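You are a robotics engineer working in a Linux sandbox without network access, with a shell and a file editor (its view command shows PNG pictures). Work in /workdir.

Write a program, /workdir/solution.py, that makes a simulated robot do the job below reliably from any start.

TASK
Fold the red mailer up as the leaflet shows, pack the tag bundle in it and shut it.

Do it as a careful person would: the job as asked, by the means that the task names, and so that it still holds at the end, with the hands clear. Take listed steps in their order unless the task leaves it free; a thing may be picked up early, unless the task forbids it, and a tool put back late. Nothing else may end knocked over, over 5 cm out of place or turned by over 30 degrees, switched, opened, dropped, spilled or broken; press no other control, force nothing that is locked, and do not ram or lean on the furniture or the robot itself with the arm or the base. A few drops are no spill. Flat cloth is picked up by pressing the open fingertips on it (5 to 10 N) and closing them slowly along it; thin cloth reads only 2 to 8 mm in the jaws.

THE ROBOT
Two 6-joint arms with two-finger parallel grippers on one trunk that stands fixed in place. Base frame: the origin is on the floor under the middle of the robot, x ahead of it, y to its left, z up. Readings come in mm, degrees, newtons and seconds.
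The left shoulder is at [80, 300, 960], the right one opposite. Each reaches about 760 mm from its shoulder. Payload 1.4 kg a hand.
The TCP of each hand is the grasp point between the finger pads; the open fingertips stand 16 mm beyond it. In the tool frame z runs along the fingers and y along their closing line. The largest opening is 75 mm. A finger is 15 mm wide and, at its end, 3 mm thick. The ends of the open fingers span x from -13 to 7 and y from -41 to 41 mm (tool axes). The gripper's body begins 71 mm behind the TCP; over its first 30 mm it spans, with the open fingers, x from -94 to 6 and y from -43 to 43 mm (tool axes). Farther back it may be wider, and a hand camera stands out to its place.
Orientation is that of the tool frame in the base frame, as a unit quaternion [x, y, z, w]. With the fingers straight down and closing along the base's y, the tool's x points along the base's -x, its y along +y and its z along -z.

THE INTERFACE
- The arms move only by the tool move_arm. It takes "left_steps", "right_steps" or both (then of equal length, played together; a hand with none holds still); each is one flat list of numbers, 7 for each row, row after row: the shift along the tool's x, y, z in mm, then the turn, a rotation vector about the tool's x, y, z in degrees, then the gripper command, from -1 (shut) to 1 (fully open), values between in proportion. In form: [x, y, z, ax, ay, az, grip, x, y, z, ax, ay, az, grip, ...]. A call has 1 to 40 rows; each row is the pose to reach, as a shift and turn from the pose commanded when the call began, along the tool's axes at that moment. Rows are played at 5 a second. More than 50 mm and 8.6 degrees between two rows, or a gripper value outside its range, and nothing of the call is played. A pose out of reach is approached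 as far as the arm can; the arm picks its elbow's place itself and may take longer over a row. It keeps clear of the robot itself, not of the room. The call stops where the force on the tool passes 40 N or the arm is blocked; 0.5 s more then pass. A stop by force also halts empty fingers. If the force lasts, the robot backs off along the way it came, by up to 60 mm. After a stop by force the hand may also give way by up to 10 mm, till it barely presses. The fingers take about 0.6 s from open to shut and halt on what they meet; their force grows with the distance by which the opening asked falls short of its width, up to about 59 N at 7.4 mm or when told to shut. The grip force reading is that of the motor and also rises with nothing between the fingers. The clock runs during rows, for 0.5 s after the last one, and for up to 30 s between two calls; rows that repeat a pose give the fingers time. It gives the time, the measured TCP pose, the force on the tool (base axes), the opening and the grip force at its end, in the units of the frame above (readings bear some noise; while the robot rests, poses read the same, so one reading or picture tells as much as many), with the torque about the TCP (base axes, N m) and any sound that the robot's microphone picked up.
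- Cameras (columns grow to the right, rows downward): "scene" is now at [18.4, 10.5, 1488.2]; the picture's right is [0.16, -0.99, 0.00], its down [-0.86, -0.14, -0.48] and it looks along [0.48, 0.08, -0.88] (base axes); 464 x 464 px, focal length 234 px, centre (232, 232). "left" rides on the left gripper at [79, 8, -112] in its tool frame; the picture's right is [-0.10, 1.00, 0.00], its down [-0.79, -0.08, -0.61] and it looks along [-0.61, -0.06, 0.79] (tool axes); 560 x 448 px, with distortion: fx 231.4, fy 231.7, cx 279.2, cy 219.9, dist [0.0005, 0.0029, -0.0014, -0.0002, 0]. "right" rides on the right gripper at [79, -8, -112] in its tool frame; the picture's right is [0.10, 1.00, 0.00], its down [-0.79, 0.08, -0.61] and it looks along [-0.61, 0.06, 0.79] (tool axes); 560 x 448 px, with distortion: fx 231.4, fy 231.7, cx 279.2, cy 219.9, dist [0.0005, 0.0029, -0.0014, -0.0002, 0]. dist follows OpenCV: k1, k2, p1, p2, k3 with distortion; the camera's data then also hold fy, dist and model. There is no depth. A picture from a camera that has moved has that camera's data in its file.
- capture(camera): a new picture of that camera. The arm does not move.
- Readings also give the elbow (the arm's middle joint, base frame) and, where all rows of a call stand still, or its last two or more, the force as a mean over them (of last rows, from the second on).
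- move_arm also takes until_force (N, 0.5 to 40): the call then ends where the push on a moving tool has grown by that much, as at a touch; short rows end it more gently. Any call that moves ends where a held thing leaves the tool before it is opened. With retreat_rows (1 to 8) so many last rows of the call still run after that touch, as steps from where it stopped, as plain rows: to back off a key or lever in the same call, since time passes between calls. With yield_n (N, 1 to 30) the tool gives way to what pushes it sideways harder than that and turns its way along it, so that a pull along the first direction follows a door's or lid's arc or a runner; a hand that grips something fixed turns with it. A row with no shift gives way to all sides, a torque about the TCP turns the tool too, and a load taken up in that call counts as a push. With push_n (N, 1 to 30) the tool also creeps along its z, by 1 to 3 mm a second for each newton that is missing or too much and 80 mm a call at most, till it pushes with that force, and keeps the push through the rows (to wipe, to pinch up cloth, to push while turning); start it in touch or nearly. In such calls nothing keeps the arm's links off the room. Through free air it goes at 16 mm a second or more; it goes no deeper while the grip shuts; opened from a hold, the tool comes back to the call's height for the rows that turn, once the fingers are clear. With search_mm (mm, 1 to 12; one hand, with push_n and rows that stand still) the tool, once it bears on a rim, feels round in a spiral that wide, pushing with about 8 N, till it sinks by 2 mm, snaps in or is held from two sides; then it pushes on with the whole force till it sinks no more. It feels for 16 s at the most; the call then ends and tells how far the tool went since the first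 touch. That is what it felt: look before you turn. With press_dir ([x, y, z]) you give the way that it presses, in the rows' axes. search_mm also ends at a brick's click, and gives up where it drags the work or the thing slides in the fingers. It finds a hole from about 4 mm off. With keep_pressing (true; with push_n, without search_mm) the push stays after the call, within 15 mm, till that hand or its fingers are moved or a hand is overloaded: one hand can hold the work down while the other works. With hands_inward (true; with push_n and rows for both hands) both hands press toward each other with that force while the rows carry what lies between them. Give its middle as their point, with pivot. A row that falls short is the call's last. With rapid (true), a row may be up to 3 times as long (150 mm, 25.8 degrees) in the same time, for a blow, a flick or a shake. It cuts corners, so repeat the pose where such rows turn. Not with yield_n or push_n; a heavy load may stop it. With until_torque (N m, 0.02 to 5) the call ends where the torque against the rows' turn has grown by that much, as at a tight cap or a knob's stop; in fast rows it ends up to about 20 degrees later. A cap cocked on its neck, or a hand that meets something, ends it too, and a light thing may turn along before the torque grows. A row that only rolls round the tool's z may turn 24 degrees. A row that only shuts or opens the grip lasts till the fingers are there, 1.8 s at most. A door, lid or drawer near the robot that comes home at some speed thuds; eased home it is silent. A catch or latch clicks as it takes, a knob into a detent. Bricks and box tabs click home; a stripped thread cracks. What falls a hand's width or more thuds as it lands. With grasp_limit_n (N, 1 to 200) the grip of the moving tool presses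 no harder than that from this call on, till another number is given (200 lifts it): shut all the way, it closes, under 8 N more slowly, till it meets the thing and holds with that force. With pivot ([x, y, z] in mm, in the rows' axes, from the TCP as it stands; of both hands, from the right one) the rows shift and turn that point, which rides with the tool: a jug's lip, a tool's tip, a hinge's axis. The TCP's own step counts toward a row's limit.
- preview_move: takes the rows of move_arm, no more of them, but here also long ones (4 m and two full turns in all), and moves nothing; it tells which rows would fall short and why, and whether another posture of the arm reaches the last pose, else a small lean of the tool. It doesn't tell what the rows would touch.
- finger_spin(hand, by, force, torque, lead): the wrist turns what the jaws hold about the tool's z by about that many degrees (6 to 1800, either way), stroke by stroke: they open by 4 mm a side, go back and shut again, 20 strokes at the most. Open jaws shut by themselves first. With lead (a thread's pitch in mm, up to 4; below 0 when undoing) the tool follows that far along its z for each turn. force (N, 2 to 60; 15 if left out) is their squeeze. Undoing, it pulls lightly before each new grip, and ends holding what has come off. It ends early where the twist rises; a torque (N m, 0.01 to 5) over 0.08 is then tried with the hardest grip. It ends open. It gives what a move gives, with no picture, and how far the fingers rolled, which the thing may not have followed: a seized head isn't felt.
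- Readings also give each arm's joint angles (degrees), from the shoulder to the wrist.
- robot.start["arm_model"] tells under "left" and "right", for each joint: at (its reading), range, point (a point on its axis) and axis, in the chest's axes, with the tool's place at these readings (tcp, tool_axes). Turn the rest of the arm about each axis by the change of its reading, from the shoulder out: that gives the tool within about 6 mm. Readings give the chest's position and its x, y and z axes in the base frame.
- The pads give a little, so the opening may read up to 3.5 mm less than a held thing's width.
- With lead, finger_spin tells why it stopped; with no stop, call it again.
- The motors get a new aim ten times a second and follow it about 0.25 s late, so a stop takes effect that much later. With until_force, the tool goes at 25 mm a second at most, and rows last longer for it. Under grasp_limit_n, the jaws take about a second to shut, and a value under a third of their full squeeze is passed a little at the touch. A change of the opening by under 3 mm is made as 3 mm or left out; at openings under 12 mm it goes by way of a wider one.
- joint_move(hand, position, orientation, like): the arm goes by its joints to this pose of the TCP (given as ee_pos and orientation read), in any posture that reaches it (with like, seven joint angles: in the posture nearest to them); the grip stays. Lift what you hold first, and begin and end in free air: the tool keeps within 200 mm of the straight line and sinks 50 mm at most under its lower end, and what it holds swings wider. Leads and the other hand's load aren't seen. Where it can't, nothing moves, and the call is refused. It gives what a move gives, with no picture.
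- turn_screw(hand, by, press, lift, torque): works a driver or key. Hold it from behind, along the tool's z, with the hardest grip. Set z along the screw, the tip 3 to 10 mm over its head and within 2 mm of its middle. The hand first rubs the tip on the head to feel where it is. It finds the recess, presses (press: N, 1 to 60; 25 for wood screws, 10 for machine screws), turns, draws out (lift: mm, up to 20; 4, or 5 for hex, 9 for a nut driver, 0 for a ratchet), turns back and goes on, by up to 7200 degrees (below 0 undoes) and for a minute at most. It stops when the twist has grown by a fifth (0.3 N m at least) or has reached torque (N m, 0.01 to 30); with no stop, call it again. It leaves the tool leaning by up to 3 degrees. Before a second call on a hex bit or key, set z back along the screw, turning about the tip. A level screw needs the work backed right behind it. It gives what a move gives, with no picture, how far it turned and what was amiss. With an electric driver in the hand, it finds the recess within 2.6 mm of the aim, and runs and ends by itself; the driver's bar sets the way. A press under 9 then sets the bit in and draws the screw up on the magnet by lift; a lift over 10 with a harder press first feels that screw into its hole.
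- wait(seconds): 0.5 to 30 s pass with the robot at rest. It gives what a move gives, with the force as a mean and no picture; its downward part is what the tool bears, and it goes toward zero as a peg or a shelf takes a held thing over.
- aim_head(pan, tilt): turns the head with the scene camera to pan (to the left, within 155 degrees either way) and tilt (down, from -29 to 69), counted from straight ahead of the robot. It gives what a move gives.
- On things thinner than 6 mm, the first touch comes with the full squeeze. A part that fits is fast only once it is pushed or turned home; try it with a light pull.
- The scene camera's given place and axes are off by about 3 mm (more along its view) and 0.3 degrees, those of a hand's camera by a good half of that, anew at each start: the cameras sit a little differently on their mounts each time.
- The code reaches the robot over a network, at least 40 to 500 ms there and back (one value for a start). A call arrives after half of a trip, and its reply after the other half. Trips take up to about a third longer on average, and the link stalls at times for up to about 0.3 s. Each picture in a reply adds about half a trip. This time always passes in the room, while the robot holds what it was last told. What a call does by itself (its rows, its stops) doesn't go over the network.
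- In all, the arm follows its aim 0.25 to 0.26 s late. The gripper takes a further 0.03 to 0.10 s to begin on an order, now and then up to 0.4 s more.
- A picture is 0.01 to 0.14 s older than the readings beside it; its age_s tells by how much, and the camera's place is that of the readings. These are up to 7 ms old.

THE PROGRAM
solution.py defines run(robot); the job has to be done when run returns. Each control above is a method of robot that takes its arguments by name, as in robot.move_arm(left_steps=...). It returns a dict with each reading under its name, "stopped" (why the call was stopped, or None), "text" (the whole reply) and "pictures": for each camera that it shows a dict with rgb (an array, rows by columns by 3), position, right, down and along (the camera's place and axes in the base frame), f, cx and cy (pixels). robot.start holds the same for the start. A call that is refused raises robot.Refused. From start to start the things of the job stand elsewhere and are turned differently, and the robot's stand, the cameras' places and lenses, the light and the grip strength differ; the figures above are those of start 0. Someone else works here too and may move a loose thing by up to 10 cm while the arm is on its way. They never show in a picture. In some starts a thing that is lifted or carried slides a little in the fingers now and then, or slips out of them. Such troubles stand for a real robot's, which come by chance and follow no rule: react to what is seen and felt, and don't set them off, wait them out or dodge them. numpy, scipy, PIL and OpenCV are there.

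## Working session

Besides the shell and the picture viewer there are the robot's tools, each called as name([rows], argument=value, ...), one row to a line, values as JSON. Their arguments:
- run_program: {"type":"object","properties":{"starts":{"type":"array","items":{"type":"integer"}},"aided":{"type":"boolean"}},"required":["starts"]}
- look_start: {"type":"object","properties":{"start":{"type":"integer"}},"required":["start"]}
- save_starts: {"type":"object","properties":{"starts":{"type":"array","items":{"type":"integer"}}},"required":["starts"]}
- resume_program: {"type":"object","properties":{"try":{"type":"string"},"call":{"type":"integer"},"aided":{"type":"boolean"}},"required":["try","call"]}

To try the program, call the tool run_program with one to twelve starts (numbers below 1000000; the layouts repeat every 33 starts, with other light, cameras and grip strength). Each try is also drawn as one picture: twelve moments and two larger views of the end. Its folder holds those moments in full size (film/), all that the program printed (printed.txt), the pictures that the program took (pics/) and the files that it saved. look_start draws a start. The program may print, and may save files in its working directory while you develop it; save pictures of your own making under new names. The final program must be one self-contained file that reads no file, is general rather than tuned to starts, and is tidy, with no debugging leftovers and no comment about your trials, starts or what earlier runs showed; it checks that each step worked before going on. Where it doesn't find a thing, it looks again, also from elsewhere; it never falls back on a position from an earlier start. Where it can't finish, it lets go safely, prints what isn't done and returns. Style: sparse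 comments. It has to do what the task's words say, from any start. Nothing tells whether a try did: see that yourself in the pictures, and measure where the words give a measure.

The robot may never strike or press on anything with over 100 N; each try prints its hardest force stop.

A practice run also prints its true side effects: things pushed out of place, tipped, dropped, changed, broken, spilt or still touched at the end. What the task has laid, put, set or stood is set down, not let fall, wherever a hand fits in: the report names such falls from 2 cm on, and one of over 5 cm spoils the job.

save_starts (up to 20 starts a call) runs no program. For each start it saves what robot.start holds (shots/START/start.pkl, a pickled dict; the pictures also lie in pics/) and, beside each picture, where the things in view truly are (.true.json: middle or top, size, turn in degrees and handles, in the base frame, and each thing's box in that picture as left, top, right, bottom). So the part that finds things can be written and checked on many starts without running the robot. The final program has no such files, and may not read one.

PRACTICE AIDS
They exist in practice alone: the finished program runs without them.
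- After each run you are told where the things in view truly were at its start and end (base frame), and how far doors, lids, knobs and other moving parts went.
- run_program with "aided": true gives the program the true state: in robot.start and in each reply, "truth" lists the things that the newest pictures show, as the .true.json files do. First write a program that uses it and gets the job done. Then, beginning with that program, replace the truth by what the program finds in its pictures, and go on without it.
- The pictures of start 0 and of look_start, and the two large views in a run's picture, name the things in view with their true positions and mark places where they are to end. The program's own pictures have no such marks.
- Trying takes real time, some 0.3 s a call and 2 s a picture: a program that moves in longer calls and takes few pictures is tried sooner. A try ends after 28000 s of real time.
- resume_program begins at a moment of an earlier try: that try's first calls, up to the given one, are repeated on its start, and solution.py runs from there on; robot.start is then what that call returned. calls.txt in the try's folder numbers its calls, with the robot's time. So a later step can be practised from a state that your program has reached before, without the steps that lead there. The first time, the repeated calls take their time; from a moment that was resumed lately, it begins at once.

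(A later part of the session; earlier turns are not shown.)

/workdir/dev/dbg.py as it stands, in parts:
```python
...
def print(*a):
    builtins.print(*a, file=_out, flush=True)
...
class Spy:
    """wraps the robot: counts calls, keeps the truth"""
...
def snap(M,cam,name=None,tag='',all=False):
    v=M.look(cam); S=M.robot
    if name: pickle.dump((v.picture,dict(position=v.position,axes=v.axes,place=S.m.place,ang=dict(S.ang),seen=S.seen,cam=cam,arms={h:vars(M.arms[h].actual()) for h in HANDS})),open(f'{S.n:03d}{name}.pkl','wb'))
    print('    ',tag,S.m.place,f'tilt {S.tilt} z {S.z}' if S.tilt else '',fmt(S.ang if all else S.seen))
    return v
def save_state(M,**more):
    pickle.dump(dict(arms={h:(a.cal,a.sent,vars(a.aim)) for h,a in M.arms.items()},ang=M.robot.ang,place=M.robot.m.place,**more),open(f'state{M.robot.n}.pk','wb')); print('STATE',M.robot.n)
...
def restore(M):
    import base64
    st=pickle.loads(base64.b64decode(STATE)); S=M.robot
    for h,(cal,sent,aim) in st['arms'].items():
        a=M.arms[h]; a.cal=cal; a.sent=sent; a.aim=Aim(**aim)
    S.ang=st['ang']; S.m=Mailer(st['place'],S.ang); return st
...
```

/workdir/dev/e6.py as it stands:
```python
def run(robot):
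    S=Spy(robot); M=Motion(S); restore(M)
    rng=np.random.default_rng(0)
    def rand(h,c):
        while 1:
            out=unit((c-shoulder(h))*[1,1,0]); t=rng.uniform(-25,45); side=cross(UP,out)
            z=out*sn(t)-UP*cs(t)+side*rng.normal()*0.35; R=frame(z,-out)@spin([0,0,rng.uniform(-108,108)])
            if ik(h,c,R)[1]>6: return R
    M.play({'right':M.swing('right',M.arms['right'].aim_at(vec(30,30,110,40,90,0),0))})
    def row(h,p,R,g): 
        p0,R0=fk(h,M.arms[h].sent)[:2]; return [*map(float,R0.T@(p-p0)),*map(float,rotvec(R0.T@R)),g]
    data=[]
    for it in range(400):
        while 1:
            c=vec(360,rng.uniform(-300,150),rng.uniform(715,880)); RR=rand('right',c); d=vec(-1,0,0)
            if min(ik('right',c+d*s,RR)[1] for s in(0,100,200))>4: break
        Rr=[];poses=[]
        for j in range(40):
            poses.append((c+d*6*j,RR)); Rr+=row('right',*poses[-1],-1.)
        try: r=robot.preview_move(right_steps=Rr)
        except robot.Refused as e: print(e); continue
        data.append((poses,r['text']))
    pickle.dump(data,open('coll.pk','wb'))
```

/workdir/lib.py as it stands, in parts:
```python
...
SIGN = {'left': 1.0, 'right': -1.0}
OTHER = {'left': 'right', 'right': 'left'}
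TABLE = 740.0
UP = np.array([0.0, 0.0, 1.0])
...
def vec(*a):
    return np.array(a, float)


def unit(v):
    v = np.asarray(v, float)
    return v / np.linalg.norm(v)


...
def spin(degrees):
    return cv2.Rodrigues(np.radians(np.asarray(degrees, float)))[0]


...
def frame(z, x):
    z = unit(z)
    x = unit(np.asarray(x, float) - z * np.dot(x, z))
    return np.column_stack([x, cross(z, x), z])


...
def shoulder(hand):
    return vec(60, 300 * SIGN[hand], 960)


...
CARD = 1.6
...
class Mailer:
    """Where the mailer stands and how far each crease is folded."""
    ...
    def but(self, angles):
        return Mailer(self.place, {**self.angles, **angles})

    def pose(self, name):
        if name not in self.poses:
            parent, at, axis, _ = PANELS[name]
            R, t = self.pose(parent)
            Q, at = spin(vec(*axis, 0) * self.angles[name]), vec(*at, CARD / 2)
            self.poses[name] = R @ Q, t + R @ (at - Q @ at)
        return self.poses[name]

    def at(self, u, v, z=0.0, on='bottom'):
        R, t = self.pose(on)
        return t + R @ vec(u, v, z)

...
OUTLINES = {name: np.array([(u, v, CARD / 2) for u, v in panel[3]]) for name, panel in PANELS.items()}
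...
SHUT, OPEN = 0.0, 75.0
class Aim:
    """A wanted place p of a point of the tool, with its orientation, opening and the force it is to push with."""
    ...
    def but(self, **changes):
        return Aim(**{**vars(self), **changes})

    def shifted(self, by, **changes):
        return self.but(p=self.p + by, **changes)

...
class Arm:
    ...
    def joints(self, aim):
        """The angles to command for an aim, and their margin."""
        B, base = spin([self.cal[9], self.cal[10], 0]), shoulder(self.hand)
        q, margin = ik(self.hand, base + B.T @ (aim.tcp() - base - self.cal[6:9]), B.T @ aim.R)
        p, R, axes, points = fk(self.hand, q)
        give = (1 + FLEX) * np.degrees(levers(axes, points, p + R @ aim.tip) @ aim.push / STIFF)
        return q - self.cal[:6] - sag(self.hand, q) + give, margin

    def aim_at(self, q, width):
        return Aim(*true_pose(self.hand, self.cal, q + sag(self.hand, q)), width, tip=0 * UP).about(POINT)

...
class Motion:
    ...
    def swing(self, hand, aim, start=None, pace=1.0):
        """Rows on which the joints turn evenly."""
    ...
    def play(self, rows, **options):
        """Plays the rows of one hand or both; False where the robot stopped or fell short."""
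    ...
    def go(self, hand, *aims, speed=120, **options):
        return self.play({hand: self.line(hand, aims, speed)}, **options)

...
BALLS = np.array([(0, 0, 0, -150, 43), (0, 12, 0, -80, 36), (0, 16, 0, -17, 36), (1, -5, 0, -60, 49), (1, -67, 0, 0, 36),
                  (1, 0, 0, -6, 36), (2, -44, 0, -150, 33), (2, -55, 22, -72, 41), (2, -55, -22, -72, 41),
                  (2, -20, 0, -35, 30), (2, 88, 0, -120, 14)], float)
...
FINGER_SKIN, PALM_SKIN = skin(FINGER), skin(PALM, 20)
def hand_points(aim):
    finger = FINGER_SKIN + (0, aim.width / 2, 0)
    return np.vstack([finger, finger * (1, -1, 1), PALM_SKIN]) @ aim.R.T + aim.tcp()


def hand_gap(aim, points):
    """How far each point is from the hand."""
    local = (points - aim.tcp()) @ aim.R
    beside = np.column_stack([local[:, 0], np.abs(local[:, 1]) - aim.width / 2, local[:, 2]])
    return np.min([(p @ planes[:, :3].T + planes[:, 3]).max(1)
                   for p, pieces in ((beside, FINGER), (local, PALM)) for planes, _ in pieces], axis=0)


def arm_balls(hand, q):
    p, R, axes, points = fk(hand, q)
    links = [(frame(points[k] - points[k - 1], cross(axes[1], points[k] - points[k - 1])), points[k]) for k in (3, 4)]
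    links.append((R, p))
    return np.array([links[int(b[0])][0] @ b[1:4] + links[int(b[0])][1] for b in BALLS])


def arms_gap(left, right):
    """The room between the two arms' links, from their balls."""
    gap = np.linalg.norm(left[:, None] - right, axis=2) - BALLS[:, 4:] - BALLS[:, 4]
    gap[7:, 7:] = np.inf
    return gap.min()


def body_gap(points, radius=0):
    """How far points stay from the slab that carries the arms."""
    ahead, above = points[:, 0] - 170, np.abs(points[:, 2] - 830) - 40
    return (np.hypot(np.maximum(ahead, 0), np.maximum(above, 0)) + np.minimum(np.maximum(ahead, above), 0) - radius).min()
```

```bash
cd /workdir; cat dev/d_arm.py dev/e_room.py dev/dbg.py; cat mk.sh
```

```text
# ---------------------------------------------------------------- moving

POINT = vec(0, 0, 16)  # the ends of the shut fingers, in the tool frame
SHUT, OPEN = 0.0, 75.0


class Aim:
    """A wanted place p of a point of the tool, with its orientation, opening and the force it is to push with."""

    def __init__(self, p, R, width=SHUT, push=(0, 0, 0), tip=POINT):
        self.p, self.R, self.width = np.array(p, float), R, width
        self.push, self.tip = np.array(push, float), np.array(tip, float)

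    def but(self, **changes):
        return Aim(**{**vars(self), **changes})

    def shifted(self, by, **changes):
        return self.but(p=self.p + by, **changes)

    def about(self, tip):
        return self.but(p=self.p + self.R @ (tip - self.tip), tip=tip)

    def tcp(self):
        return self.p - self.R @ self.tip

    def toward(self, b, t):
        def mix(x, y):
            return x + (y - x) * t
        return Aim(mix(self.p, b.p), self.R @ spin(rotvec(self.R.T @ b.R) * t), mix(self.width, b.width),
                   mix(self.push, b.push), mix(self.tip, b.tip))


class Arm:
    def __init__(self, hand, reading):
        self.hand, self.cal = hand, CAL_MEAN.copy()
        self.read(reading)
        self.sent = self.q.copy()
        self.aim = self.actual()

    def read(self, reading):
        R = Rotation.from_quat(reading[self.hand + '_orientation']).as_matrix()
        self.q = ik(self.hand, np.array(reading[self.hand + '_ee_pos'], float), R)[0]
        self.width = reading[self.hand + '_gripper_width']
        self.force = np.array(reading[self.hand + '_contact_force'], float)

    def bent(self):
        return self.q + sag(self.hand, self.q) + FLEX * (self.q - self.sent)

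    def actual(self, tip=POINT):
        return Aim(*true_pose(self.hand, self.cal, self.bent()), self.width, tip=0 * UP).about(tip)

    def joints(self, aim):
        """The angles to command for an aim, and their margin."""
        B, base = spin([self.cal[9], self.cal[10], 0]), shoulder(self.hand)
        q, margin = ik(self.hand, base + B.T @ (aim.tcp() - base - self.cal[6:9]), B.T @ aim.R)
        p, R, axes, points = fk(self.hand, q)
        give = (1 + FLEX) * np.degrees(levers(axes, points, p + R @ aim.tip) @ aim.push / STIFF)
        return q - self.cal[:6] - sag(self.hand, q) + give, margin

    def aim_at(self, q, width):
        return Aim(*true_pose(self.hand, self.cal, q + sag(self.hand, q)), width, tip=0 * UP).about(POINT)

    def pushing(self, tip=POINT):
        """The force that the tool pushes with, told from the joints' give."""
        p, R, axes, points = fk(self.hand, self.q)
        weight = 1 / vec(1.3, 1.5, 1.5, 0.1, 0.1, 0.1)
        A = levers(axes, points, p + R @ tip) * weight[:, None]
        return np.linalg.lstsq(A, np.radians(self.sent - self.q) * STIFF * weight, rcond=None)[0]


class Motion:
    def __init__(self, robot):
        self.robot = robot
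        self.arms = {h: Arm(h, robot.start) for h in HANDS}
        self.heard = ''

    def line(self, hand, aims, speed=120, start=None):
        """Rows along straight lines through the aims."""
        arm = self.arms[hand]
        rows, a = [], start or arm.aim
        for b in aims:
            a = a.about(b.tip)
            (p0, R0), (p1, R1) = (fk(hand, arm.joints(x)[0])[:2] for x in (a, b))
            far = max(np.linalg.norm(p1 - p0), np.linalg.norm(b.p - a.p))
            n = int(max(far / (speed / 5), np.linalg.norm(rotvec(R0.T @ R1)) / min(7, speed / 10),
                        abs(b.width - a.width) / 25) + 0.99) or 1
            rows += [a.toward(b, (i + 1) / n) for i in range(n)]
            a = b
        return rows

    def swing(self, hand, aim, start=None, pace=1.0):
        """Rows on which the joints turn evenly."""
        arm = self.arms[hand]
        start = start or arm.aim
        q0, q1 = arm.joints(start)[0], arm.joints(aim)[0]
        poses = [fk(hand, q0 + (q1 - q0) * t)[:2] for t in np.linspace(0, 1, 9)]
        steps = [max(np.linalg.norm(b[0] - a[0]) / 42, np.linalg.norm(rotvec(a[1].T @ b[1])) / 7.5)
                 for a, b in zip(poses, poses[1:])]
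        n = int(max(8 * max(steps) / pace, abs(aim.width - start.width) / 25)) + 1
        return [arm.aim_at(q0 + (q1 - q0) * t, start.width + (aim.width - start.width) * t)
                for t in np.arange(1, n) / n] + [aim]

    def play(self, rows, **options):
        """Plays the rows of one hand or both; False where the robot stopped or fell short."""
        for first in range(0, max(map(len, rows.values())), 40):
            last = min(first + 40, max(map(len, rows.values())))
            steps, ends = {}, {}
            for hand, aims in rows.items():
                arm = self.arms[hand]
                p0, R0 = fk(hand, arm.sent)[:2]
                steps[hand + '_steps'] = numbers = []
                for i in range(first, last):
                    aim = aims[min(i, len(aims) - 1)]
                    q = arm.joints(aim)[0]
                    p, R = fk(hand, q)[:2]
                    numbers += map(float, [*(R0.T @ (p - p0)), *rotvec(R0.T @ R), np.clip(aim.width / 37.5 - 1, -1, 1)])
                    ends[hand] = q, aim
            reply = self.robot.move_arm(**steps, **options)
            failed = self.take(reply, ends)
            if failed:
                return False
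        return True

    def take(self, reply, ends):
        self.heard += reply['text']
        failed = bool(reply['stopped']) or 'out of reach' in reply['text']
        for hand, arm in self.arms.items():
            arm.read(reply)
            if hand in ends:
                arm.sent, arm.aim = ends[hand]
                if reply['stopped'] or hand + ' hand out of reach' in reply['text']:
                    arm.sent = arm.q.copy()
                    arm.aim = arm.actual().but(width=arm.aim.width)
        return failed

    def go(self, hand, *aims, speed=120, **options):
        return self.play({hand: self.line(hand, aims, speed)}, **options)

    def look(self, camera):
        picture = self.robot.capture(camera=camera)['pictures'][camera]
        view = View(picture)
        if camera in HANDS:
            arm = self.arms[camera]
            p, R = fk(camera, arm.q)[:2]
            view.mount = arm.bent(), R.T @ (view.position - p), R.T @ view.axes
            view.position, view.axes = camera_pose(camera, arm.cal, view.mount)
        return view


def camera_pose(hand, cal, mount):
    q, offset, axes = mount
    p, R = true_pose(hand, cal, q)
    return p + R @ (offset + cal[11:14]), R @ spin(cal[14:17]) @ axes


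def calibrate(hand, sights):
    """The arm's errors from views of the flat blank: (mount, camera position, camera axes) each."""
    def misfit(cal):
        rows = [(cal - CAL_MEAN) / CAL_SD]
        for mount, position, axes in sights:
            p, R = camera_pose(hand, cal, mount)
            rows += [(p - position) / 0.5, rotvec(R @ axes.T) / 0.1]
        return np.concatenate(rows)
    return least_squares(misfit, CAL_MEAN, loss='soft_l1', f_scale=3).x


# ---------------------------------------------------------------- room for the hands

def block(*corners):
    hull = ConvexHull(np.array(corners, float))
    return np.unique(hull.equations.round(5), axis=0), hull.points


def slab(*levels):
    """A convex piece from its cuts across the tool: (z, x from, x to, y from, y to) each."""
    return block(*[(x, y, z) for z, x0, x1, y0, y1 in levels for x in (x0, x1) for y in (y0, y1)])


FINGER = [slab((16, -5, 7, 0, 2.8), (-13, -33, 7, 0, 9)), slab((-13, -33, 7, 0, 9), (-52, -72, 7, 0, 25), (-68, -80, 7, 0, 25))]
PALM = [slab((-64, -94, 7, -43, 43), (-101, -94, 7, -43, 43)), slab((-101, -78, -10, -34, 34), (-170, -78, -10, -34, 34)),
        slab((-100, -10, 100, -20, 20), (-138, -10, 100, -20, 20))]
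# balls round the links: link, place, radius
BALLS = np.array([(0, 0, 0, -150, 43), (0, 12, 0, -80, 36), (0, 16, 0, -17, 36), (1, -5, 0, -60, 49), (1, -67, 0, 0, 36),
                  (1, 0, 0, -6, 36), (2, -44, 0, -150, 33), (2, -55, 22, -72, 41), (2, -55, -22, -72, 41),
                  (2, -20, 0, -35, 30), (2, 88, 0, -120, 14)], float)


def skin(pieces, step=14):
    """Points along the edges of convex pieces."""
    points = [a + (b - a) * t for _, corners in pieces for i, a in enumerate(corners) for j, b in enumerate(corners[:i])
              if i ^ j in (1, 2) or i - j == 4 for t in np.linspace(0, 1, int(np.linalg.norm(b - a) / step) + 2)]
    return np.unique(np.round(points, 2), axis=0)


FINGER_SKIN, PALM_SKIN = skin(FINGER), skin(PALM, 20)


def hand_points(aim):
    finger = FINGER_SKIN + (0, aim.width / 2, 0)
    return np.vstack([finger, finger * (1, -1, 1), PALM_SKIN]) @ aim.R.T + aim.tcp()


def hand_gap(aim, points):
    """How far each point is from the hand."""
    local = (points - aim.tcp()) @ aim.R
    beside = np.column_stack([local[:, 0], np.abs(local[:, 1]) - aim.width / 2, local[:, 2]])
    return np.min([(p @ planes[:, :3].T + planes[:, 3]).max(1)
                   for p, pieces in ((beside, FINGER), (local, PALM)) for planes, _ in pieces], axis=0)


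def arm_balls(hand, q):
    p, R, axes, points = fk(hand, q)
    links = [(frame(points[k] - points[k - 1], cross(axes[1], points[k] - points[k - 1])), points[k]) for k in (3, 4)]
    links.append((R, p))
    return np.array([links[int(b[0])][0] @ b[1:4] + links[int(b[0])][1] for b in BALLS])


def arms_gap(left, right):
    """The room between the two arms' links, from their balls."""
    gap = np.linalg.norm(left[:, None] - right, axis=2) - BALLS[:, 4:] - BALLS[:, 4]
    gap[7:, 7:] = np.inf
    return gap.min()


def body_gap(points, radius=0):
    """How far points stay from the slab that carries the arms."""
    ahead, above = points[:, 0] - 170, np.abs(points[:, 2] - 830) - 40
    return (np.hypot(np.maximum(ahead, 0), np.maximum(above, 0)) + np.minimum(np.maximum(ahead, above), 0) - radius).min()


import builtins, pickle, time
np.set_printoptions(precision=1, suppress=True, linewidth=200)
_out = open('out.txt', 'w')
def print(*a):
    builtins.print(*a, file=_out, flush=True)
TN = {'front wall':'front','back wall':'back','lid':'lid','tuck flap':'tuck'}
for _s,_n in ((-1,'left'),(1,'right')):
    for _a,_b in (('outer wall','outer'),('wall top','top'),('inner wall','inner'),('front ear','front ear'),('back ear','back ear'),('lid wing','wing')): TN[f'{_n} {_a}']=(_b,_s)
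PIV={'front':(0,-46),'back':(0,46),'lid':(0,93.1),'tuck':(0,182.7)}
for _s in(-1,1): PIV.update({('outer',_s):(_s*80.8,0),('top',_s):(_s*127.8,0),('inner',_s):(_s*132.55,0),('front ear',_s):(_s*78.4,-70),('back ear',_s):(_s*78.4,70),('wing',_s):(_s*72.4,137.1)})
def short(n): return n if isinstance(n,str) else 'LR'[n[1]>0]+''.join(w[0] for w in n[0].split())
def fmt(ang): return ' '.join(f'{short(k)}={v:.0f}' for k,v in ang.items() if abs(v)>0.9)
class Spy:
    """wraps the robot: counts calls, keeps the truth"""
    def __init__(self, robot):
        self.robot=robot; self.start=robot.start; self.Refused=robot.Refused; self.n=0; self.ang={}; self.m=None; self.t=0; self.bundle=None; self.pics=[]; self.tilt=0; self.z=741
        self.note(robot.start)
    def note(self,r):
        self.t=r.get('time',self.t); tr=r.get('truth') or []; self.truth=tr; self.seen={}; piv={}
        for t in tr:
            nm=t['name'].replace('red mailer ','')
            if nm in TN: self.seen[TN[nm]]=t['now']; piv[TN[nm]]=t['pivot']
            if nm=='tag bundle': self.bundle=t
        self.ang.update(self.seen)
        for t in tr:
            if t['name']=='red mailer':
                x0=np.array([*t['centre'][:2],t['yaw']]); self.tilt=t['tilt']; self.z=t['centre'][2]
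                def f(x):
                    m=Mailer(x,self.ang); return np.concatenate([(x-x0)]+[(m.at(*PIV[k],0.8,on=k)-p)[:2] for k,p in piv.items() if PANELS[k][0]=='bottom' or PANELS[k][0] in piv])
                self.m=Mailer(least_squares(f,x0,loss='soft_l1').x,self.ang)
        if self.m is not None: self.m=self.m.but(self.ang)
    def __getattr__(self,name):
        def call(**kw):
            r=getattr(self.robot,name)(**kw); self.n+=1
            if name!='preview_move': self.note(r)
            extra=[l for l in r['text'].split('\n') if not l.startswith(('left_','right_','time','chest','head','left joints','right joints','taken','every row'))]
            if extra and name!='capture': print('   !',self.n,extra)
            if name=='capture':
                self.last=r['pictures'][kw['camera']]
            return r
        return call
def show(M,h,tag='',m=None,tip=None):
    arm=M.arms[h]; m=m or M.robot.m; a=arm.actual(arm.aim.tip if tip is None else tip)
    print(f"{M.robot.n} {tag} {h[0]} at{m.local(a.p)} err{(a.p-arm.aim.p)@m.R} push{arm.pushing(a.tip)@m.R} F{-arm.force@m.R} w{arm.width}")
def snap(M,cam,name=None,tag='',all=False):
    v=M.look(cam); S=M.robot
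    if name: pickle.dump((v.picture,dict(position=v.position,axes=v.axes,place=S.m.place,ang=dict(S.ang),seen=S.seen,cam=cam,arms={h:vars(M.arms[h].actual()) for h in HANDS})),open(f'{S.n:03d}{name}.pkl','wb'))
    print('    ',tag,S.m.place,f'tilt {S.tilt} z {S.z}' if S.tilt else '',fmt(S.ang if all else S.seen))
    return v
def save_state(M,**more):
    pickle.dump(dict(arms={h:(a.cal,a.sent,vars(a.aim)) for h,a in M.arms.items()},ang=M.robot.ang,place=M.robot.m.place,**more),open(f'state{M.robot.n}.pk','wb')); print('STATE',M.robot.n)
HP = np.array([[0,0,16],[7,45,-71],[7,-45,-71],[-94,45,-71],[-94,-45,-71],[105,25,-100],[105,-25,-100],[105,25,-140],[105,-25,-140],[-44,0,-200]], float)
PARK=vec(-45,0,100,70,90,0)
def hop(M,h,aim,high=800):
    arm=M.arms[h]; q0,q1=arm.joints(arm.aim)[0],arm.joints(aim)[0]; lift=np.zeros(6)
    low=lambda q:(lambda p,R:(p+HP@R.T)[:,2].min())(*fk(h,q)[:2]); high=min(high,low(q0)-3,low(q1)-3)
    while min(low(a+(b-a)*t) for a,b in((q0,(q0+q1)/2+lift),((q0+q1)/2+lift,q1)) for t in np.linspace(0,1,9))<high and lift[1]>-30: lift[1]-=3
    if lift[1]<0:
        mid=arm.aim_at((q0+q1)/2+lift,aim.width); return M.play({h:M.swing(h,mid)+M.swing(h,aim,mid)})
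    return M.play({h:M.swing(h,aim)})
def dev_calibrate(M,m,n=6):
    rng=np.random.default_rng(1)
    U=np.array([(178,0),(-178,0),(178,40),(-178,40),(178,-40),(-178,-40),(100,-88),(-100,-88),(0,-92),(119,70),(-119,70),(108,150),(-108,150),(50,223),(-50,223)],float)
    P=np.array([m.at(*u) for u in U])
    M.play({h:M.swing(h,M.arms[h].aim_at(PARK,0)) for h in HANDS})
    for h in HANDS:
        arm=M.arms[h]; v=View(M.robot.start['pictures'][h]); p0=np.array(M.robot.start[h+'_ee_pos']); R0=Rotation.from_quat(M.robot.start[h+'_orientation']).as_matrix()
        cp=R0.T@(v.position-p0); C=R0.T@v.axes; Q=[]
        for it in range(60000):
            q=rng.uniform([-20,0,50,-30,35,-110],[80,90,160,85,145,110]); p,R,_,_=fk(h,q); H=p+HP@R.T
            if H[:,2].min()<795 or H[:,2].min()>880 or H[:,0].max()>560 or H[:,0].min()<150 or R[2,2]>-0.45: continue
            c=(P-p-R@cp)@R@C; uv=231*c[:,:2]/c[:,2:]+[279,220]
            vis=(c[:,2]>0)&(uv[:,0]>10)&(uv[:,0]<550)&(uv[:,1]>10)&(uv[:,1]<400)&~((abs(uv[:,0]-290)<130)&(uv[:,1]>260))&(c[:,2]<330)
            if vis.sum()>=11: Q.append(q)
            if len(Q)>=30: break
        Q=np.array(Q); pick=[Q[np.abs(Q[:,5]).argmin()]]
        while len(pick)<n: pick.append(Q[np.min([np.linalg.norm((Q-p)*[2,1,1,1,1,0.6],axis=1) for p in pick],0).argmax()])
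        sights=[]
        for q in sorted(pick,key=lambda q:q[5]):
            hop(M,h,arm.aim_at(q,0)); v=M.look(h); c=camera_from_blank(v,m)
            if c is None: print('no fit'); continue
            sights.append((v.mount,*c)); arm.cal=calibrate(h,sights); arm.aim=arm.aim_at(arm.sent,0)
            print('  sight',h,c[0]-v.position,rotvec(c[1]@v.axes.T))
        print(h,[round(float(x),2) for x in arm.cal]); hop(M,h,arm.aim_at(PARK,0))
def restore(M):
    import base64
    st=pickle.loads(base64.b64decode(STATE)); S=M.robot
    for h,(cal,sent,aim) in st['arms'].items():
        a=M.arms[h]; a.cal=cal; a.sent=sent; a.aim=Aim(**aim)
    S.ang=st['ang']; S.m=Mailer(st['place'],S.ang); return st
def cs(a): return np.cos(np.radians(a))
def sn(a): return np.sin(np.radians(a))
def gaps(M,L,R):
    ql,ml=M.arms['left'].joints(L); qr,mr=M.arms['right'].joints(R)
    return np.array([ml,mr,arms_gap(arm_balls('left',ql),arm_balls('right',qr)),min(hand_gap(L,hand_points(R)).min(),hand_gap(R,hand_points(L)).min()),*[min(body_gap(hand_points(a)),body_gap(arm_balls(h,q)[:7],BALLS[:7,4])) for h,a,q in (('left',L,ql),('right',R,qr))]])
#!/bin/bash
# mk.sh X.py [state.pk]
cd /workdir; cat dev/[a-m]_*.py > lib.py; cat lib.py dev/dbg.py > solution.py
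if [ -n "$2" ]; then echo "STATE='$(base64 -w0 $2)'" >> solution.py; fi
cat "$1" >> solution.py; python3 -m py_compile solution.py
```

```bash
cd /workdir; cat dev/e5.py dev/e7.py; ls runs; ls v; ls shots/0 shots/0/*; cat o
```

```text
def run(robot):
    S=Spy(robot); M=Motion(S); restore(M); m=S.m; xe=272
    goal=Mailer([xe+55,0,-95])
    def D(m,push): return Aim(m.at(0,0,1.6),frame(-UP,m.way(0,-1)),75,push)
    hop(M,'left',D(m,0*UP).shifted(UP*40)); M.go('left',D(m,0*UP).shifted(UP*3),D(m,-UP*8),speed=40); show(M,'left','down')
    d=unit(goal.origin-m.origin); f=-UP*8+d*3.6
    M.go('left',D(m,f),D(goal,f),D(goal,-UP*8),speed=40); show(M,'left','dragged',goal); snap(M,'left',None)
    M.go('left',D(goal,0*UP),D(goal,0*UP).shifted(UP*40),speed=40); snap(M,'left','a'); m=S.m
    H=Aim(m.at(-45,25,1.6),frame(m.way(0.9,0,-1),m.way(0,-1)),0); H.tip=vec(0,2.7*np.sign(H.R[2,1])*-1,16)
    hop(M,'left',H.shifted(UP*40)); M.go('left',H.shifted(UP*3),H.but(push=-UP*4),H.but(push=-UP*24),speed=40); show(M,'left','hold')
    save_state(M)
    u=45; w=75
    RR=frame(m.way(-0.1,0.17,-1),m.way(1,0)); s=np.sign(RR[:,1]@m.way(0,1)); tip=vec(1,-s*37.5,16)
    def arc(r,a,f=0,dz=0):
        d=m.way(0,-cs(a),sn(a)); return Aim(m.at(u,-46,0.8+dz)+r*d,RR,w,f*m.way(0,1),tip)
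    A=Aim(m.at(u,-97,-7),RR,w,tip=tip); print(gaps(M,H,A))
    hop(M,'right',A.shifted(UP*50)); M.go('right',A,speed=80); show(M,'right','beside')
    M.go('right',arc(45.5,0,4,-8),speed=30); show(M,'right','edge')
    for aa in (range(0,21,4),range(24,41,4),range(44,61,4)):
        M.play({'right':[arc(45.5,a,4,-8) for a in aa]}); show(M,'right',aa[-1]); snap(M,'right','b')
    M.go('right',arc(45.5,60,0,-8),arc(65,40)); snap(M,'right',None,'rest'); m=S.m
    if S.ang['front']<10: return
    M.go('right',arc(75,60)); w=0; tip=vec(1,s*2.7,16); RR=frame(m.way(-0.1,0.1,-1),m.way(1,0)); M.go('right',arc(75,50),arc(55,20),arc(52,2))
    for amax in (70,90,110,130,150,165,175):
        M.play({'right':M.line('right',[arc(38,2)],60)+[arc(38,a) for a in range(6,amax+1,8)]+[arc(38,amax)]}); show(M,'right',amax); snap(M,'right','b')
        M.play({'right':[arc(38,a) for a in range(amax,5,-8)]}); snap(M,'right',None,'rest')
    robot.wait(seconds=30); snap(M,'right',None,'rest 30')
    show(M,'left','hold')
def hold(M,h,u,v,z,N=22):
    m=M.robot.m; H=Aim(m.at(u,v,1.6),frame(m.way(*z),m.way(0,-1) if abs(z[0])>abs(z[1]) else vec(-1,0,0)),0); H.tip=vec(0,2.7*np.sign(H.R[2,1])*-1,16)
    print('hold',M.arms[h].joints(H))
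    hop(M,h,H.shifted(UP*40)); M.go(h,H.shifted(UP*3),H.but(push=-UP*4),H.but(push=-UP*N),speed=40); show(M,h,'hold'); return H
def run(robot):
    S=Spy(robot); M=Motion(S); M.look('scene'); m=S.m
    dev_calibrate(M,m); save_state(M)
    H=hold(M,'right',0,-15,(0,0.9,-1),20)
    for lean,F,step in ((10,3,2),(10,3,5),(4,3,5),(4,2,3),(10,5,5),(4,5,8),(18,3,3),(10,3,10)):
        m=S.m
        RR=frame(m.way(0,-sn(lean),-cs(lean)),vec(-1,0,0)); s=np.sign(RR[:,1]@m.way(0,1)); w=70; tip=vec(1,s*35,16); h0=2.7*sn(lean)
        def arc(z,f,out=0): return Aim(m.at(0,TIP-z*z/310+out,z+h0),RR,w,m.way(0,-f*cs(z/2.2),-f*sn(z/2.2)),tip)
        A=arc(0,0,6)
        if lean==10 and step==2: print(gaps(M,H,A)); hop(M,'left',A.shifted(UP*40))
        M.go('left',A.shifted(UP*40),A.shifted(UP*3),speed=80); M.go('left',A.but(push=-UP*2),arc(0,0).but(push=m.way(0,-2,-2)),arc(0,0).but(push=m.way(0,-F,-1.5)),speed=20); show(M,'left',f'edge {lean,F,step}')
        M.play({'left':[arc(z,F) for z in np.arange(0,30.1,step)]}); show(M,'left','up'); snap(M,'left',None)
        M.go('left',arc(30,0),arc(30,0,15))
003_start2
004_start0
005_start0
006_start11
007_start11
008_start11
009_start11
010_start11
010_start24
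010_start3
011_start11
012_start11
013_start11
014_start11
015_start11
016_start11
017_start11
018_start11
019_start11
020_start11
021_start11
022_start11
023_start32
a.png
all.png
b.png
l0.png
s0.png
shots/0/start.pkl

shots/0:
pics
start.pkl

shots/0/pics:
000_left.json
000_left.png
000_left.true.json
000_right.json
000_right.png
000_right.true.json
000_scene.json
000_scene.png
000_scene.true.json
#!/bin/bash
cd /workdir; d=$(ls -dt runs/* | head -1); echo $d; cat $d/out.txt
```

View /workdir/start0/pics/000_scene.png

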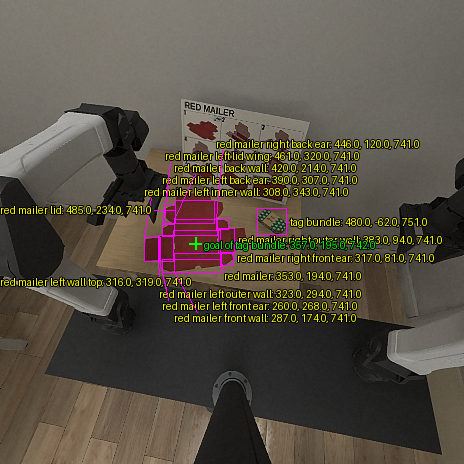

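```bash
cd /workdir; cat > /tmp/t.py <<'E'
import json,pickle,numpy as np
E=pickle.load(open('dev/edges.pk','rb'))
print(type(E), (list(E.items())[:1] if isinstance(E,dict) else E[:1]))
print([ (t['name'],{k:v for k,v in t.items() if k!='name'}) for t in json.load(open('shots/0/pics/000_scene.true.json')) if t['name'] in('tag bundle','red mailer') or 'mailer' not in t['name']] if isinstance(json.load(open('shots/0/pics/000_scene.true.json')),list) else json.load(open('shots/0/pics/000_scene.true.json')).keys())
E
python3 /tmp/t.py; cat tab.py; cat sheet.py
```

```text
<class 'dict'> [(0, (np.float64(224.0), np.float64(-170.0)))]
dict_keys(['time_s', 'things'])
import json,glob,pickle,numpy as np
for i in range(33):
    th={}
    for c in ['scene','left','right']:
        for t in json.load(open(f'shots/{i}/pics/000_{c}.true.json'))['things']: th[t['name']]=t
    d=pickle.load(open(f'shots/{i}/start.pkl','rb'))
    m=th.get('red mailer'); b=th.get('tag bundle')
    fw=th.get('red mailer front wall'); bw=th.get('red mailer back wall')
    ang=None
    if bw and m:
        v=np.array(bw['pivot'])-m['centre']; ang=round(np.degrees(np.arctan2(v[1],v[0])))
    elif fw and m:
        v=-np.array(fw['pivot'])+m['centre']; ang=round(np.degrees(np.arctan2(v[1],v[0])))
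    print(i,m and (m['centre'],m['size'],m['yaw']),'lid dir',ang,b and (b['centre'],b['size'],b['yaw']),d['head pan, tilt'],np.round(d['pictures']['scene']['position']),round(d['pictures']['scene']['f']),d['chest position'][2])
names=set()
for f in glob.glob('shots/*/pics/*.true.json'):
    for t in json.load(open(f))['things']: names.add(t['name'])
print(sorted(names))
import sys,glob,pickle,cv2,numpy as np,os
# usage: sheet.py run names... [-c cols] [-s scale] [-r x0,y0,x1,y1]
a=sys.argv[1:]; opt={'-c':3,'-s':1.0,'-r':None,'-o':'v/a.png'}
for k in list(opt):
    if k in a:
        i=a.index(k); opt[k]=a[i+1]; del a[i:i+2]
run=sorted(glob.glob(f'runs/{a[0]}*'))[-1] if a[0]!='last' else sorted(glob.glob('runs/*'))[-1]
ims=[]
for n in a[1:]:
    fs=sorted(glob.glob(f'{run}/{n}.pkl'),key=os.path.getmtime) or sorted(glob.glob(f'{run}/{n}.png')) or sorted(glob.glob(f'{run}/pics/{n}.png'))
    fs.sort()
    for f in fs:
        im=pickle.load(open(f,'rb'))[0]['rgb'][:,:,::-1].copy() if f.endswith('pkl') else cv2.imread(f)
        if im.shape[:2]==(448,560):
            im=cv2.rotate(im,cv2.ROTATE_180)
            if opt['-r']:
                x0,y0,x1,y1=map(int,opt['-r'].split(',')); im=im[y0:y1,x0:x1]
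        elif im.shape[:2]==(464,464): im=cv2.resize(im[110:334,92:372],(560,448),interpolation=cv2.INTER_CUBIC)
        if ims: im=cv2.resize(im,ims[0].shape[1::-1],interpolation=cv2.INTER_CUBIC)
        else: im=cv2.resize(im,None,fx=float(opt['-s']),fy=float(opt['-s']),interpolation=cv2.INTER_CUBIC)
        im=cv2.convertScaleAbs(im,alpha=1.45)
        cv2.putText(im,os.path.basename(f)[:-4],(4,16),0,0.55,(0,255,255),2)
        ims.append(im)
c=min(int(opt['-c']),len(ims))
while len(ims)%c: ims.append(ims[0]*0)
cv2.imwrite(opt['-o'],np.vstack([np.hstack(ims[i:i+c]) for i in range(0,len(ims),c)]))
```

```bash
cd /workdir; cat > dev/layouts.py <<'E'
import json,pickle,numpy as np
E=pickle.load(open('dev/edges.pk','rb')); L={}
for i in range(33):
    th={}
    for c in ['scene','left','right']:
        for t in json.load(open(f'shots/{i}/pics/000_{c}.true.json'))['things']: th[t['name']]=t
    m=th.get('red mailer'); b=th.get('tag bundle')
    L[i]=dict(xe=float(E[i][0]),yr=float(E[i][1]),m=m and (*m['centre'][:2],m['yaw']),b=b and (*b['centre'][:2],b['yaw']))
    print(i,L[i], b and b['size'], b and b['centre'][2])
pickle.dump(L,open('dev/layouts.pk','wb'))
print([k for k in th if 'mailer' not in k])
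E
python3 dev/layouts.py | sed 's/\.0//g' ; cat dev/ortho.py
```

```text
0 {'xe': 224, 'yr': -170, 'm': (353, 194, -73), 'b': (480, -62, -123)} [105, 55, 22] 751
1 {'xe': 374, 'yr': -162, 'm': (489, 232, -101), 'b': (594, -22, -15)} [105, 55, 22] 751
2 {'xe': 316, 'yr': -122, 'm': (465, 103, 27), 'b': (714, -44, 168)} [105, 55, 22] 751
3 {'xe': 266, 'yr': -214, 'm': (401, 114, -94), 'b': (529, -128, 156)} [105, 55, 22] 751
4 {'xe': 220, 'yr': -268, 'm': (420, 75, 64), 'b': (427, -107, -152)} [105, 55, 22] 751
5 {'xe': 378, 'yr': -126, 'm': (536, 289, 25), 'b': (541, 38, 135)} [105, 55, 22] 751
6 {'xe': 264, 'yr': -164, 'm': (513, 269, 49), 'b': (513, 0, -33)} [105, 55, 22] 751
7 {'xe': 318, 'yr': -320, 'm': (412, -82, -98), 'b': (615, -256, 4)} [105, 55, 22] 751
8 {'xe': 322, 'yr': -266, 'm': (459, 138, -127), 'b': (562, -96, 175)} [105, 55, 22] 751
9 {'xe': 268, 'yr': -272, 'm': (395, 89, -124), 'b': (511, -142, -107)} [105, 55, 22] 751
10 {'xe': 316, 'yr': -166, 'm': (424, 51, -104), 'b': (559, -182, 149)} [105, 55, 22] 751
11 {'xe': 270, 'yr': -264, 'm': (410, -9, -77), 'b': (531, -178, 91)} [105, 55, 22] 751
12 {'xe': 264, 'yr': -218, 'm': (384, 73, -112), 'b': (504, -100, 5)} [105, 55, 22] 753
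13 {'xe': 318, 'yr': -222, 'm': (482, 44, -93), 'b': (500, -129, -62)} [105, 55, 22] 753
14 {'xe': 316, 'yr': -212, 'm': (459, 168, -108), 'b': (534, -122, 154)} [105, 55, 22] 751
15 {'xe': 318, 'yr': -214, 'm': (483, 110, 21), 'b': (452, -50, -160)} [105, 55, 22] 751
16 {'xe': 268, 'yr': -164, 'm': (486, 150, 4), 'b': (503, -116, 162)} [105, 55, 22] 751
17 {'xe': 312, 'yr': -108, 'm': (478, 256, 179), 'b': (576, -62, -14)} [105, 55, 22] 751
18 {'xe': 374, 'yr': -218, 'm': (477, 133, -86), 'b': (647, -98, 128)} [105, 55, 22] 751
19 {'xe': 320, 'yr': -118, 'm': (458, 193, -116), 'b': (717, -10, 155)} [105, 55, 22] 751
20 {'xe': 416, 'yr': -210, 'm': (564, 176, 66), 'b': (598, -95, 145)} [105, 55, 22] 751
21 {'xe': 320, 'yr': -212, 'm': (466, 245, -125), 'b': (604, -105, -56)} [105, 55, 22] 751
22 {'xe': 368, 'yr': -112, 'm': (501, 202, -86), 'b': (656, 15, -73)} [105, 55, 22] 751
23 {'xe': 366, 'yr': -166, 'm': (500, 230, -139), 'b': (678, -84, 133)} [105, 55, 22] 751
24 {'xe': 222, 'yr': -268, 'm': (335, 23, -57), 'b': (492, -140, -151)} [105, 55, 22] 751
25 {'xe': 262, 'yr': -162, 'm': (528, 80, 56), 'b': (631, -77, -162)} [105, 55, 22] 751
26 {'xe': 322, 'yr': -98, 'm': (477, 16, 71), 'b': (614, -168, -17)} [105, 55, 22] 751
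27 {'xe': 214, 'yr': -218, 'm': (359, 238, -46), 'b': (430, -114, 21)} [105, 55, 22] 751
28 {'xe': 322, 'yr': -116, 'm': (471, 118, -132), 'b': (630, -123, -115)} [105, 55, 22] 751
29 {'xe': 276, 'yr': -172, 'm': (463, 235, 177), 'b': (509, -85, 156)} [105, 55, 22] 751
30 {'xe': 414, 'yr': -218, 'm': (498, 155, -83), 'b': (572, -93, 93)} [105, 55, 22] 751
31 {'xe': 276, 'yr': -166, 'm': (425, 91, -78), 'b': (543, -61, 91)} [105, 55, 22] 751
32 {'xe': 268, 'yr': -214, 'm': (454, 115, 7), 'b': (408, -133, -107)} [105, 55, 22] 751
['tag bundle']
import sys; sys.path.insert(0,'/workdir')
from lib import *
import pickle
def ortho(v,x0=150,x1=950,y0=-400,y1=600,s=0.5,z=740):
    X,Y=np.meshgrid(np.arange(x1,x0,-1/s),np.arange(y1,y0,-1/s),indexing='ij')
    px=np.nan_to_num(v.project(np.stack([X,Y,X*0+z],-1)),nan=-9).astype(np.float32)
    im=cv2.remap(v.picture['rgb'][:,:,::-1].copy(),px[...,0],px[...,1],cv2.INTER_CUBIC); im=cv2.convertScaleAbs(im,alpha=1.4)
    for x in range(200,x1,100): k=int((x1-x)*s); im[k,::6]=(255,255,0); cv2.putText(im,str(x),(0,k),0,0.35,(0,255,255),1)
    for y in range(-300,y1,100): k=int((y1-y)*s); im[::6,k]=(255,255,0); cv2.putText(im,str(y),(k,10),0,0.35,(0,255,255),1)
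    return im
if __name__=='__main__':
    ims=[]
    for i in sys.argv[1:]:
        im=ortho(View(pickle.load(open(f'shots/{i}/start.pkl','rb'))['pictures']['scene'])); cv2.putText(im,i,(440,390),0,0.7,(0,255,255),2); ims.append(im)
    while len(ims)%3: ims.append(ims[0]*0)
    cv2.imwrite('v/a.png',np.vstack([np.hstack(ims[i:i+3]) for i in range(0,len(ims),3)]))
```

```bash
cd /workdir; python3 dev/ortho.py 26 28 10 19 20 17
```

```text
(no output)
```

View /workdir/v/a.png

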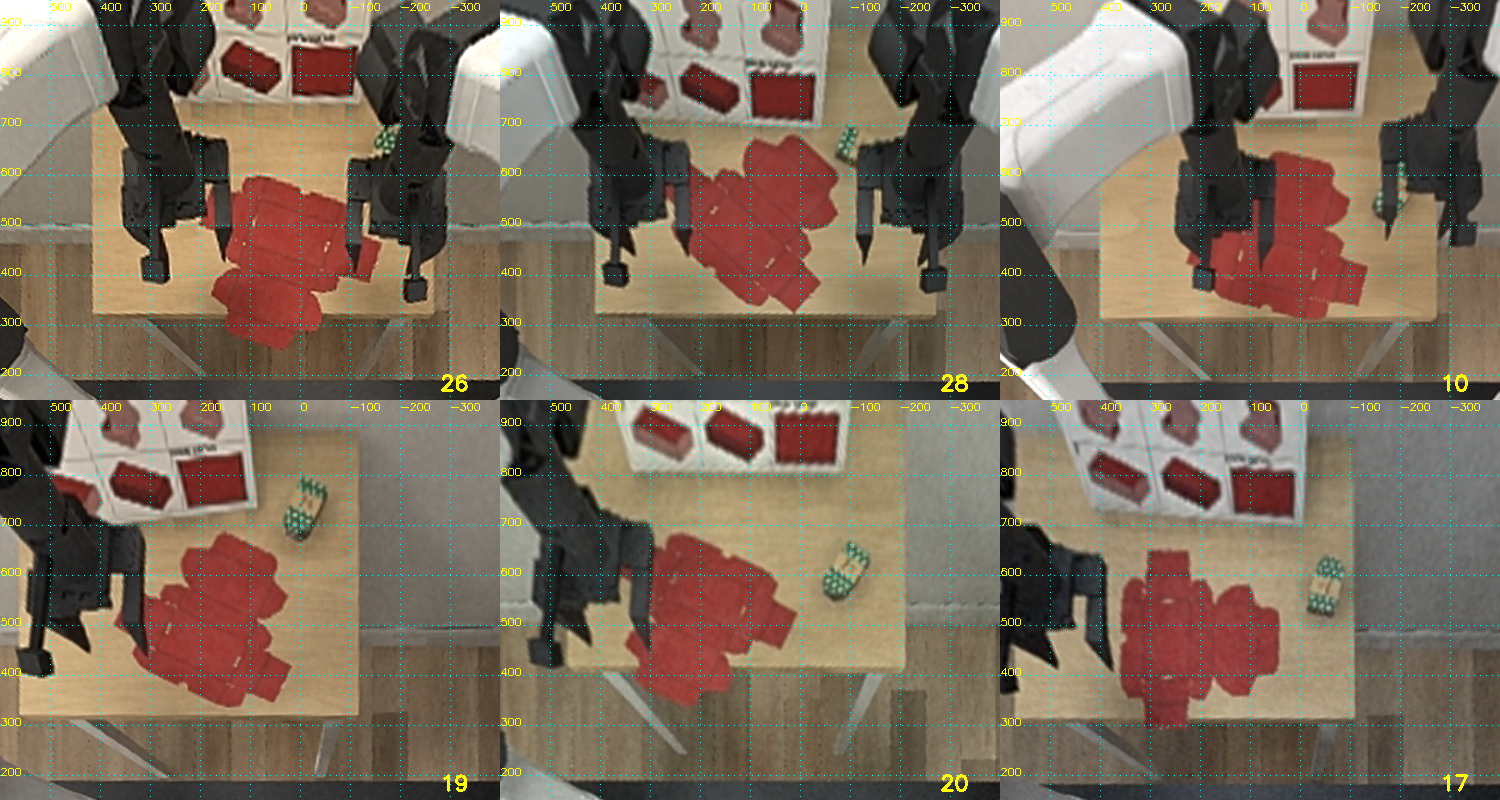

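```bash
cd /workdir; mv dev/e5.py dev/e6.py dev/e7.py dev/old/
cat > dev/f_hands.py <<'E'


# ---------------------------------------------------------------- hands at the table

PARK = vec(-45, 0, 100, 70, 90, 0)
TABLE_FRICTION = 0.45


def cos(degrees):
    return np.cos(np.radians(degrees))


def sin(degrees):
    return np.sin(np.radians(degrees))


def panel_grid(outline, step=11):
    low, high = outline.min(0), outline.max(0)
    inner = [(u, v, CARD / 2) for u in np.arange(low[0] + 2, high[0], step) for v in np.arange(low[1] + 2, high[1], step)
             if cv2.pointPolygonTest(outline[:, :2].astype(np.float32), (u, v), False) > 0]
    rim = [a + (b - a) * t for a, b in zip(outline, np.roll(outline, -1, axis=0))
           for t in np.linspace(0, 1, int(np.linalg.norm(b - a) / step) + 1, endpoint=False)]
    return np.array(inner + rim)


GRIDS = {name: panel_grid(outline) for name, outline in OUTLINES.items()}


def card_points(box, skip=()):
    return np.vstack([grid @ box.pose(name)[0].T + box.pose(name)[1] for name, grid in GRIDS.items() if name not in skip])


def pointing(azimuth, tilt):
    return vec(cos(azimuth) * sin(tilt), sin(azimuth) * sin(tilt), -cos(tilt))


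def lowest_tip(R):
    """The point of the shut fingers that meets the table first."""
    return vec(1 - np.clip(30 * R[2, 0], -6, 6), -np.clip(15 * R[2, 1], -2.7, 2.7), 16)


class Trouble(Exception):
    pass


class Hands(Motion):
    def __init__(self, robot):
        super().__init__(robot)
        self.box = self.bundle = self.front_edge = None

    def shape(self, hand, aim):
        q, margin = self.arms[hand].joints(aim)
        return aim, hand_points(aim), arm_balls(hand, q), margin

    def room(self, hand, aims, other=None, card=None, floor=None):
        """The least room, in mm, that a hand has at these aims; a joint's margin counts 1 mm a degree."""
        beside, its_points, its_balls, _ = self.shape(OTHER[hand], other or self.arms[OTHER[hand]].aim)
        gaps = []
        for aim, points, balls, margin in (self.shape(hand, aim) for aim in aims):
            gaps.append([margin, arms_gap(balls, its_balls), hand_gap(aim, its_points).min(), hand_gap(beside, points).min(),
                         body_gap(points), body_gap(balls[:7], BALLS[:7, 4]),
                         points[-len(PALM_SKIN):, 2].min() - TABLE if floor is None else points[:, 2].min() - TABLE - floor,
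                         99 if card is None else hand_gap(aim, card).min(),
                         np.maximum(self.front_edge + 365 - points[:, 0], points[:, 2] - TABLE - 320).min()])
        self.gaps = np.min(gaps, axis=0)
        return self.gaps.min()

    def things(self):
        points = card_points(self.box)
        return points if self.bundle is None else np.vstack([points, self.bundle.points()])

    def travel(self, hand, goal):
        """Takes a free hand to a goal on a way that keeps clear of everything."""
        arm, things = self.arms[hand], self.things()
        start = arm.aim.but(push=0 * UP)
        middle = (arm.joints(start)[0] + arm.joints(goal)[0]) / 2
        park = arm.aim_at(PARK, goal.width)
        ways = [[]] + [[arm.aim_at(middle - (0, up, 0, 0, 0, 0), goal.width)] for up in (8, 16, 26)]
        for up in (50, 110):
            a, b = start.shifted(UP * up), goal.shifted(UP * up)
            ways += [[a], [b], [a, b]]
        a, b = (x.shifted(-50 * x.R[:, 2] + 20 * UP) for x in (start, goal))
        ways += [[a], [b], [a, b], [park], [a, park, b]]
        needed = min(self.room(hand, [start, goal], card=things, floor=0) - 3, 15)
        best = -np.inf, None
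        for way in ways:
            stops = [start] + way + [goal]
            rows = sum((self.swing(hand, b, a) for a, b in zip(stops, stops[1:])), [])
            best = max(best, (self.room(hand, rows, card=things, floor=0), rows), key=lambda x: x[0])
            if best[0] >= needed:
                break
        if best[0] < min(needed, 2):
            raise Trouble(f'no free way for the {hand} hand')
        return self.play({hand: best[1]})

    def park(self, hand):
        self.travel(hand, self.arms[hand].aim_at(PARK, SHUT))

    def presses(self, hand, p, tilts=(0, 15, 30, 42)):
        """Ways in which the shut fingers may stand on a point, the most upright first."""
        out = np.degrees(np.arctan2(*(p - shoulder(hand))[1::-1]))
        for tilt in tilts:
            for azimuth in (0, 25, -25, 50, -50) if tilt else (0,):
                z = pointing(out + SIGN[hand] * -azimuth, tilt)
                for roll in (0, 45, -45, 90, -90):
                    R = frame(z, -pointing(out, 90)) @ spin([0, 0, roll])
                    yield Aim(p, R, tip=lowest_tip(R))

    def press(self, hand, aim, force):
        self.travel(hand, aim.shifted(UP * 35))
        self.go(hand, aim.shifted(UP * 3), aim.but(push=-UP * 4), aim.but(push=-UP * force), speed=50)

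    def let_go(self, hand, by=UP * 35):
        aim = self.arms[hand].aim.but(push=0 * UP)
        self.go(hand, aim, aim.shifted(by), speed=70)

    def slide(self, hand, to):
        """Pushes the mailer to a place, a fingertip on the middle of its bottom."""
        shift = vec(*to, TABLE) - self.box.origin
        card = card_points(self.box, ['bottom'])
        card = card[card[:, 2] > TABLE + 4]
        aim = choose(self.presses(hand, self.box.at(0, 0, CARD)),
                     lambda a: min(self.room(hand, [a], card=card if len(card) else None), self.room(hand, [a.shifted(shift)])))
        self.press(hand, aim, 10)
        drag = 10 * (TABLE_FRICTION * unit(shift) - UP)
        self.go(hand, aim.but(push=drag), aim.shifted(shift, push=drag), aim.shifted(shift, push=-10 * UP), speed=70)
        self.box = Mailer([*to, self.box.place[2]], self.box.angles)
        self.let_go(hand)

    def twist_rows(self, box, side, turn, flip):
        R = frame(-UP, box.way(flip, 0))
        return [Aim(box.at(side * 104, 0, CARD), spin([0, 0, a]) @ R, 68, -10 * UP, vec(1, 0, 16))
                for a in np.linspace(0, turn, int(abs(turn) / 6) + 2)]

    def twist(self, hand, side, turn):
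        """Turns the flat blank about an outer wall, both fingertips on it."""
        rows = choose((self.twist_rows(self.box, side, turn, flip) for flip in (1, -1)), lambda r: self.room(hand, r[::3] + r[-1:]))
        self.press(hand, rows[0].but(push=0 * UP), 10)
        self.play({hand: rows})
        self.let_go(hand)


def choose(options, room, enough=10, least=0):
    """The first option with enough room, else the one with the most."""
    best = -np.inf, None
    for option in options:
        best = max(best, (room(option), option), key=lambda x: x[0])
        if best[0] >= enough:
            break
    if best[0] < least:
        raise Trouble('no room for the hands')
    return best[1]
E
cat > dev/x1.py <<'E'
def run(robot):
    S=Spy(robot); M=Dev(S); restore(M); M.front_edge=270; M.see('start')
    M.slide('left',(400,60)); M.see('slid')
    M.twist('left',-1,77); M.see('twisted')
    M.slide('left',(380,120)); M.see('slid')
    M.park('left'); save_state(M)
E
cat >> dev/dbg.py <<'E'
class DevMixin:
    def see(self,tag='',cam='scene',name=None,all=True):
        snap(self,cam,name,tag,all); self.box=self.robot.m; return self.box
    def peek(self,tag='',cam='scene',name=None):
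        snap(self,cam,name,tag,True)
class Dev(DevMixin,Job if 'Job' in globals() else Hands): pass
E
sed -i 's/^PARK=vec.*$//' dev/dbg.py
./mk.sh dev/x1.py runs/011_start11/state28.pk
```

```text
(no output)
```

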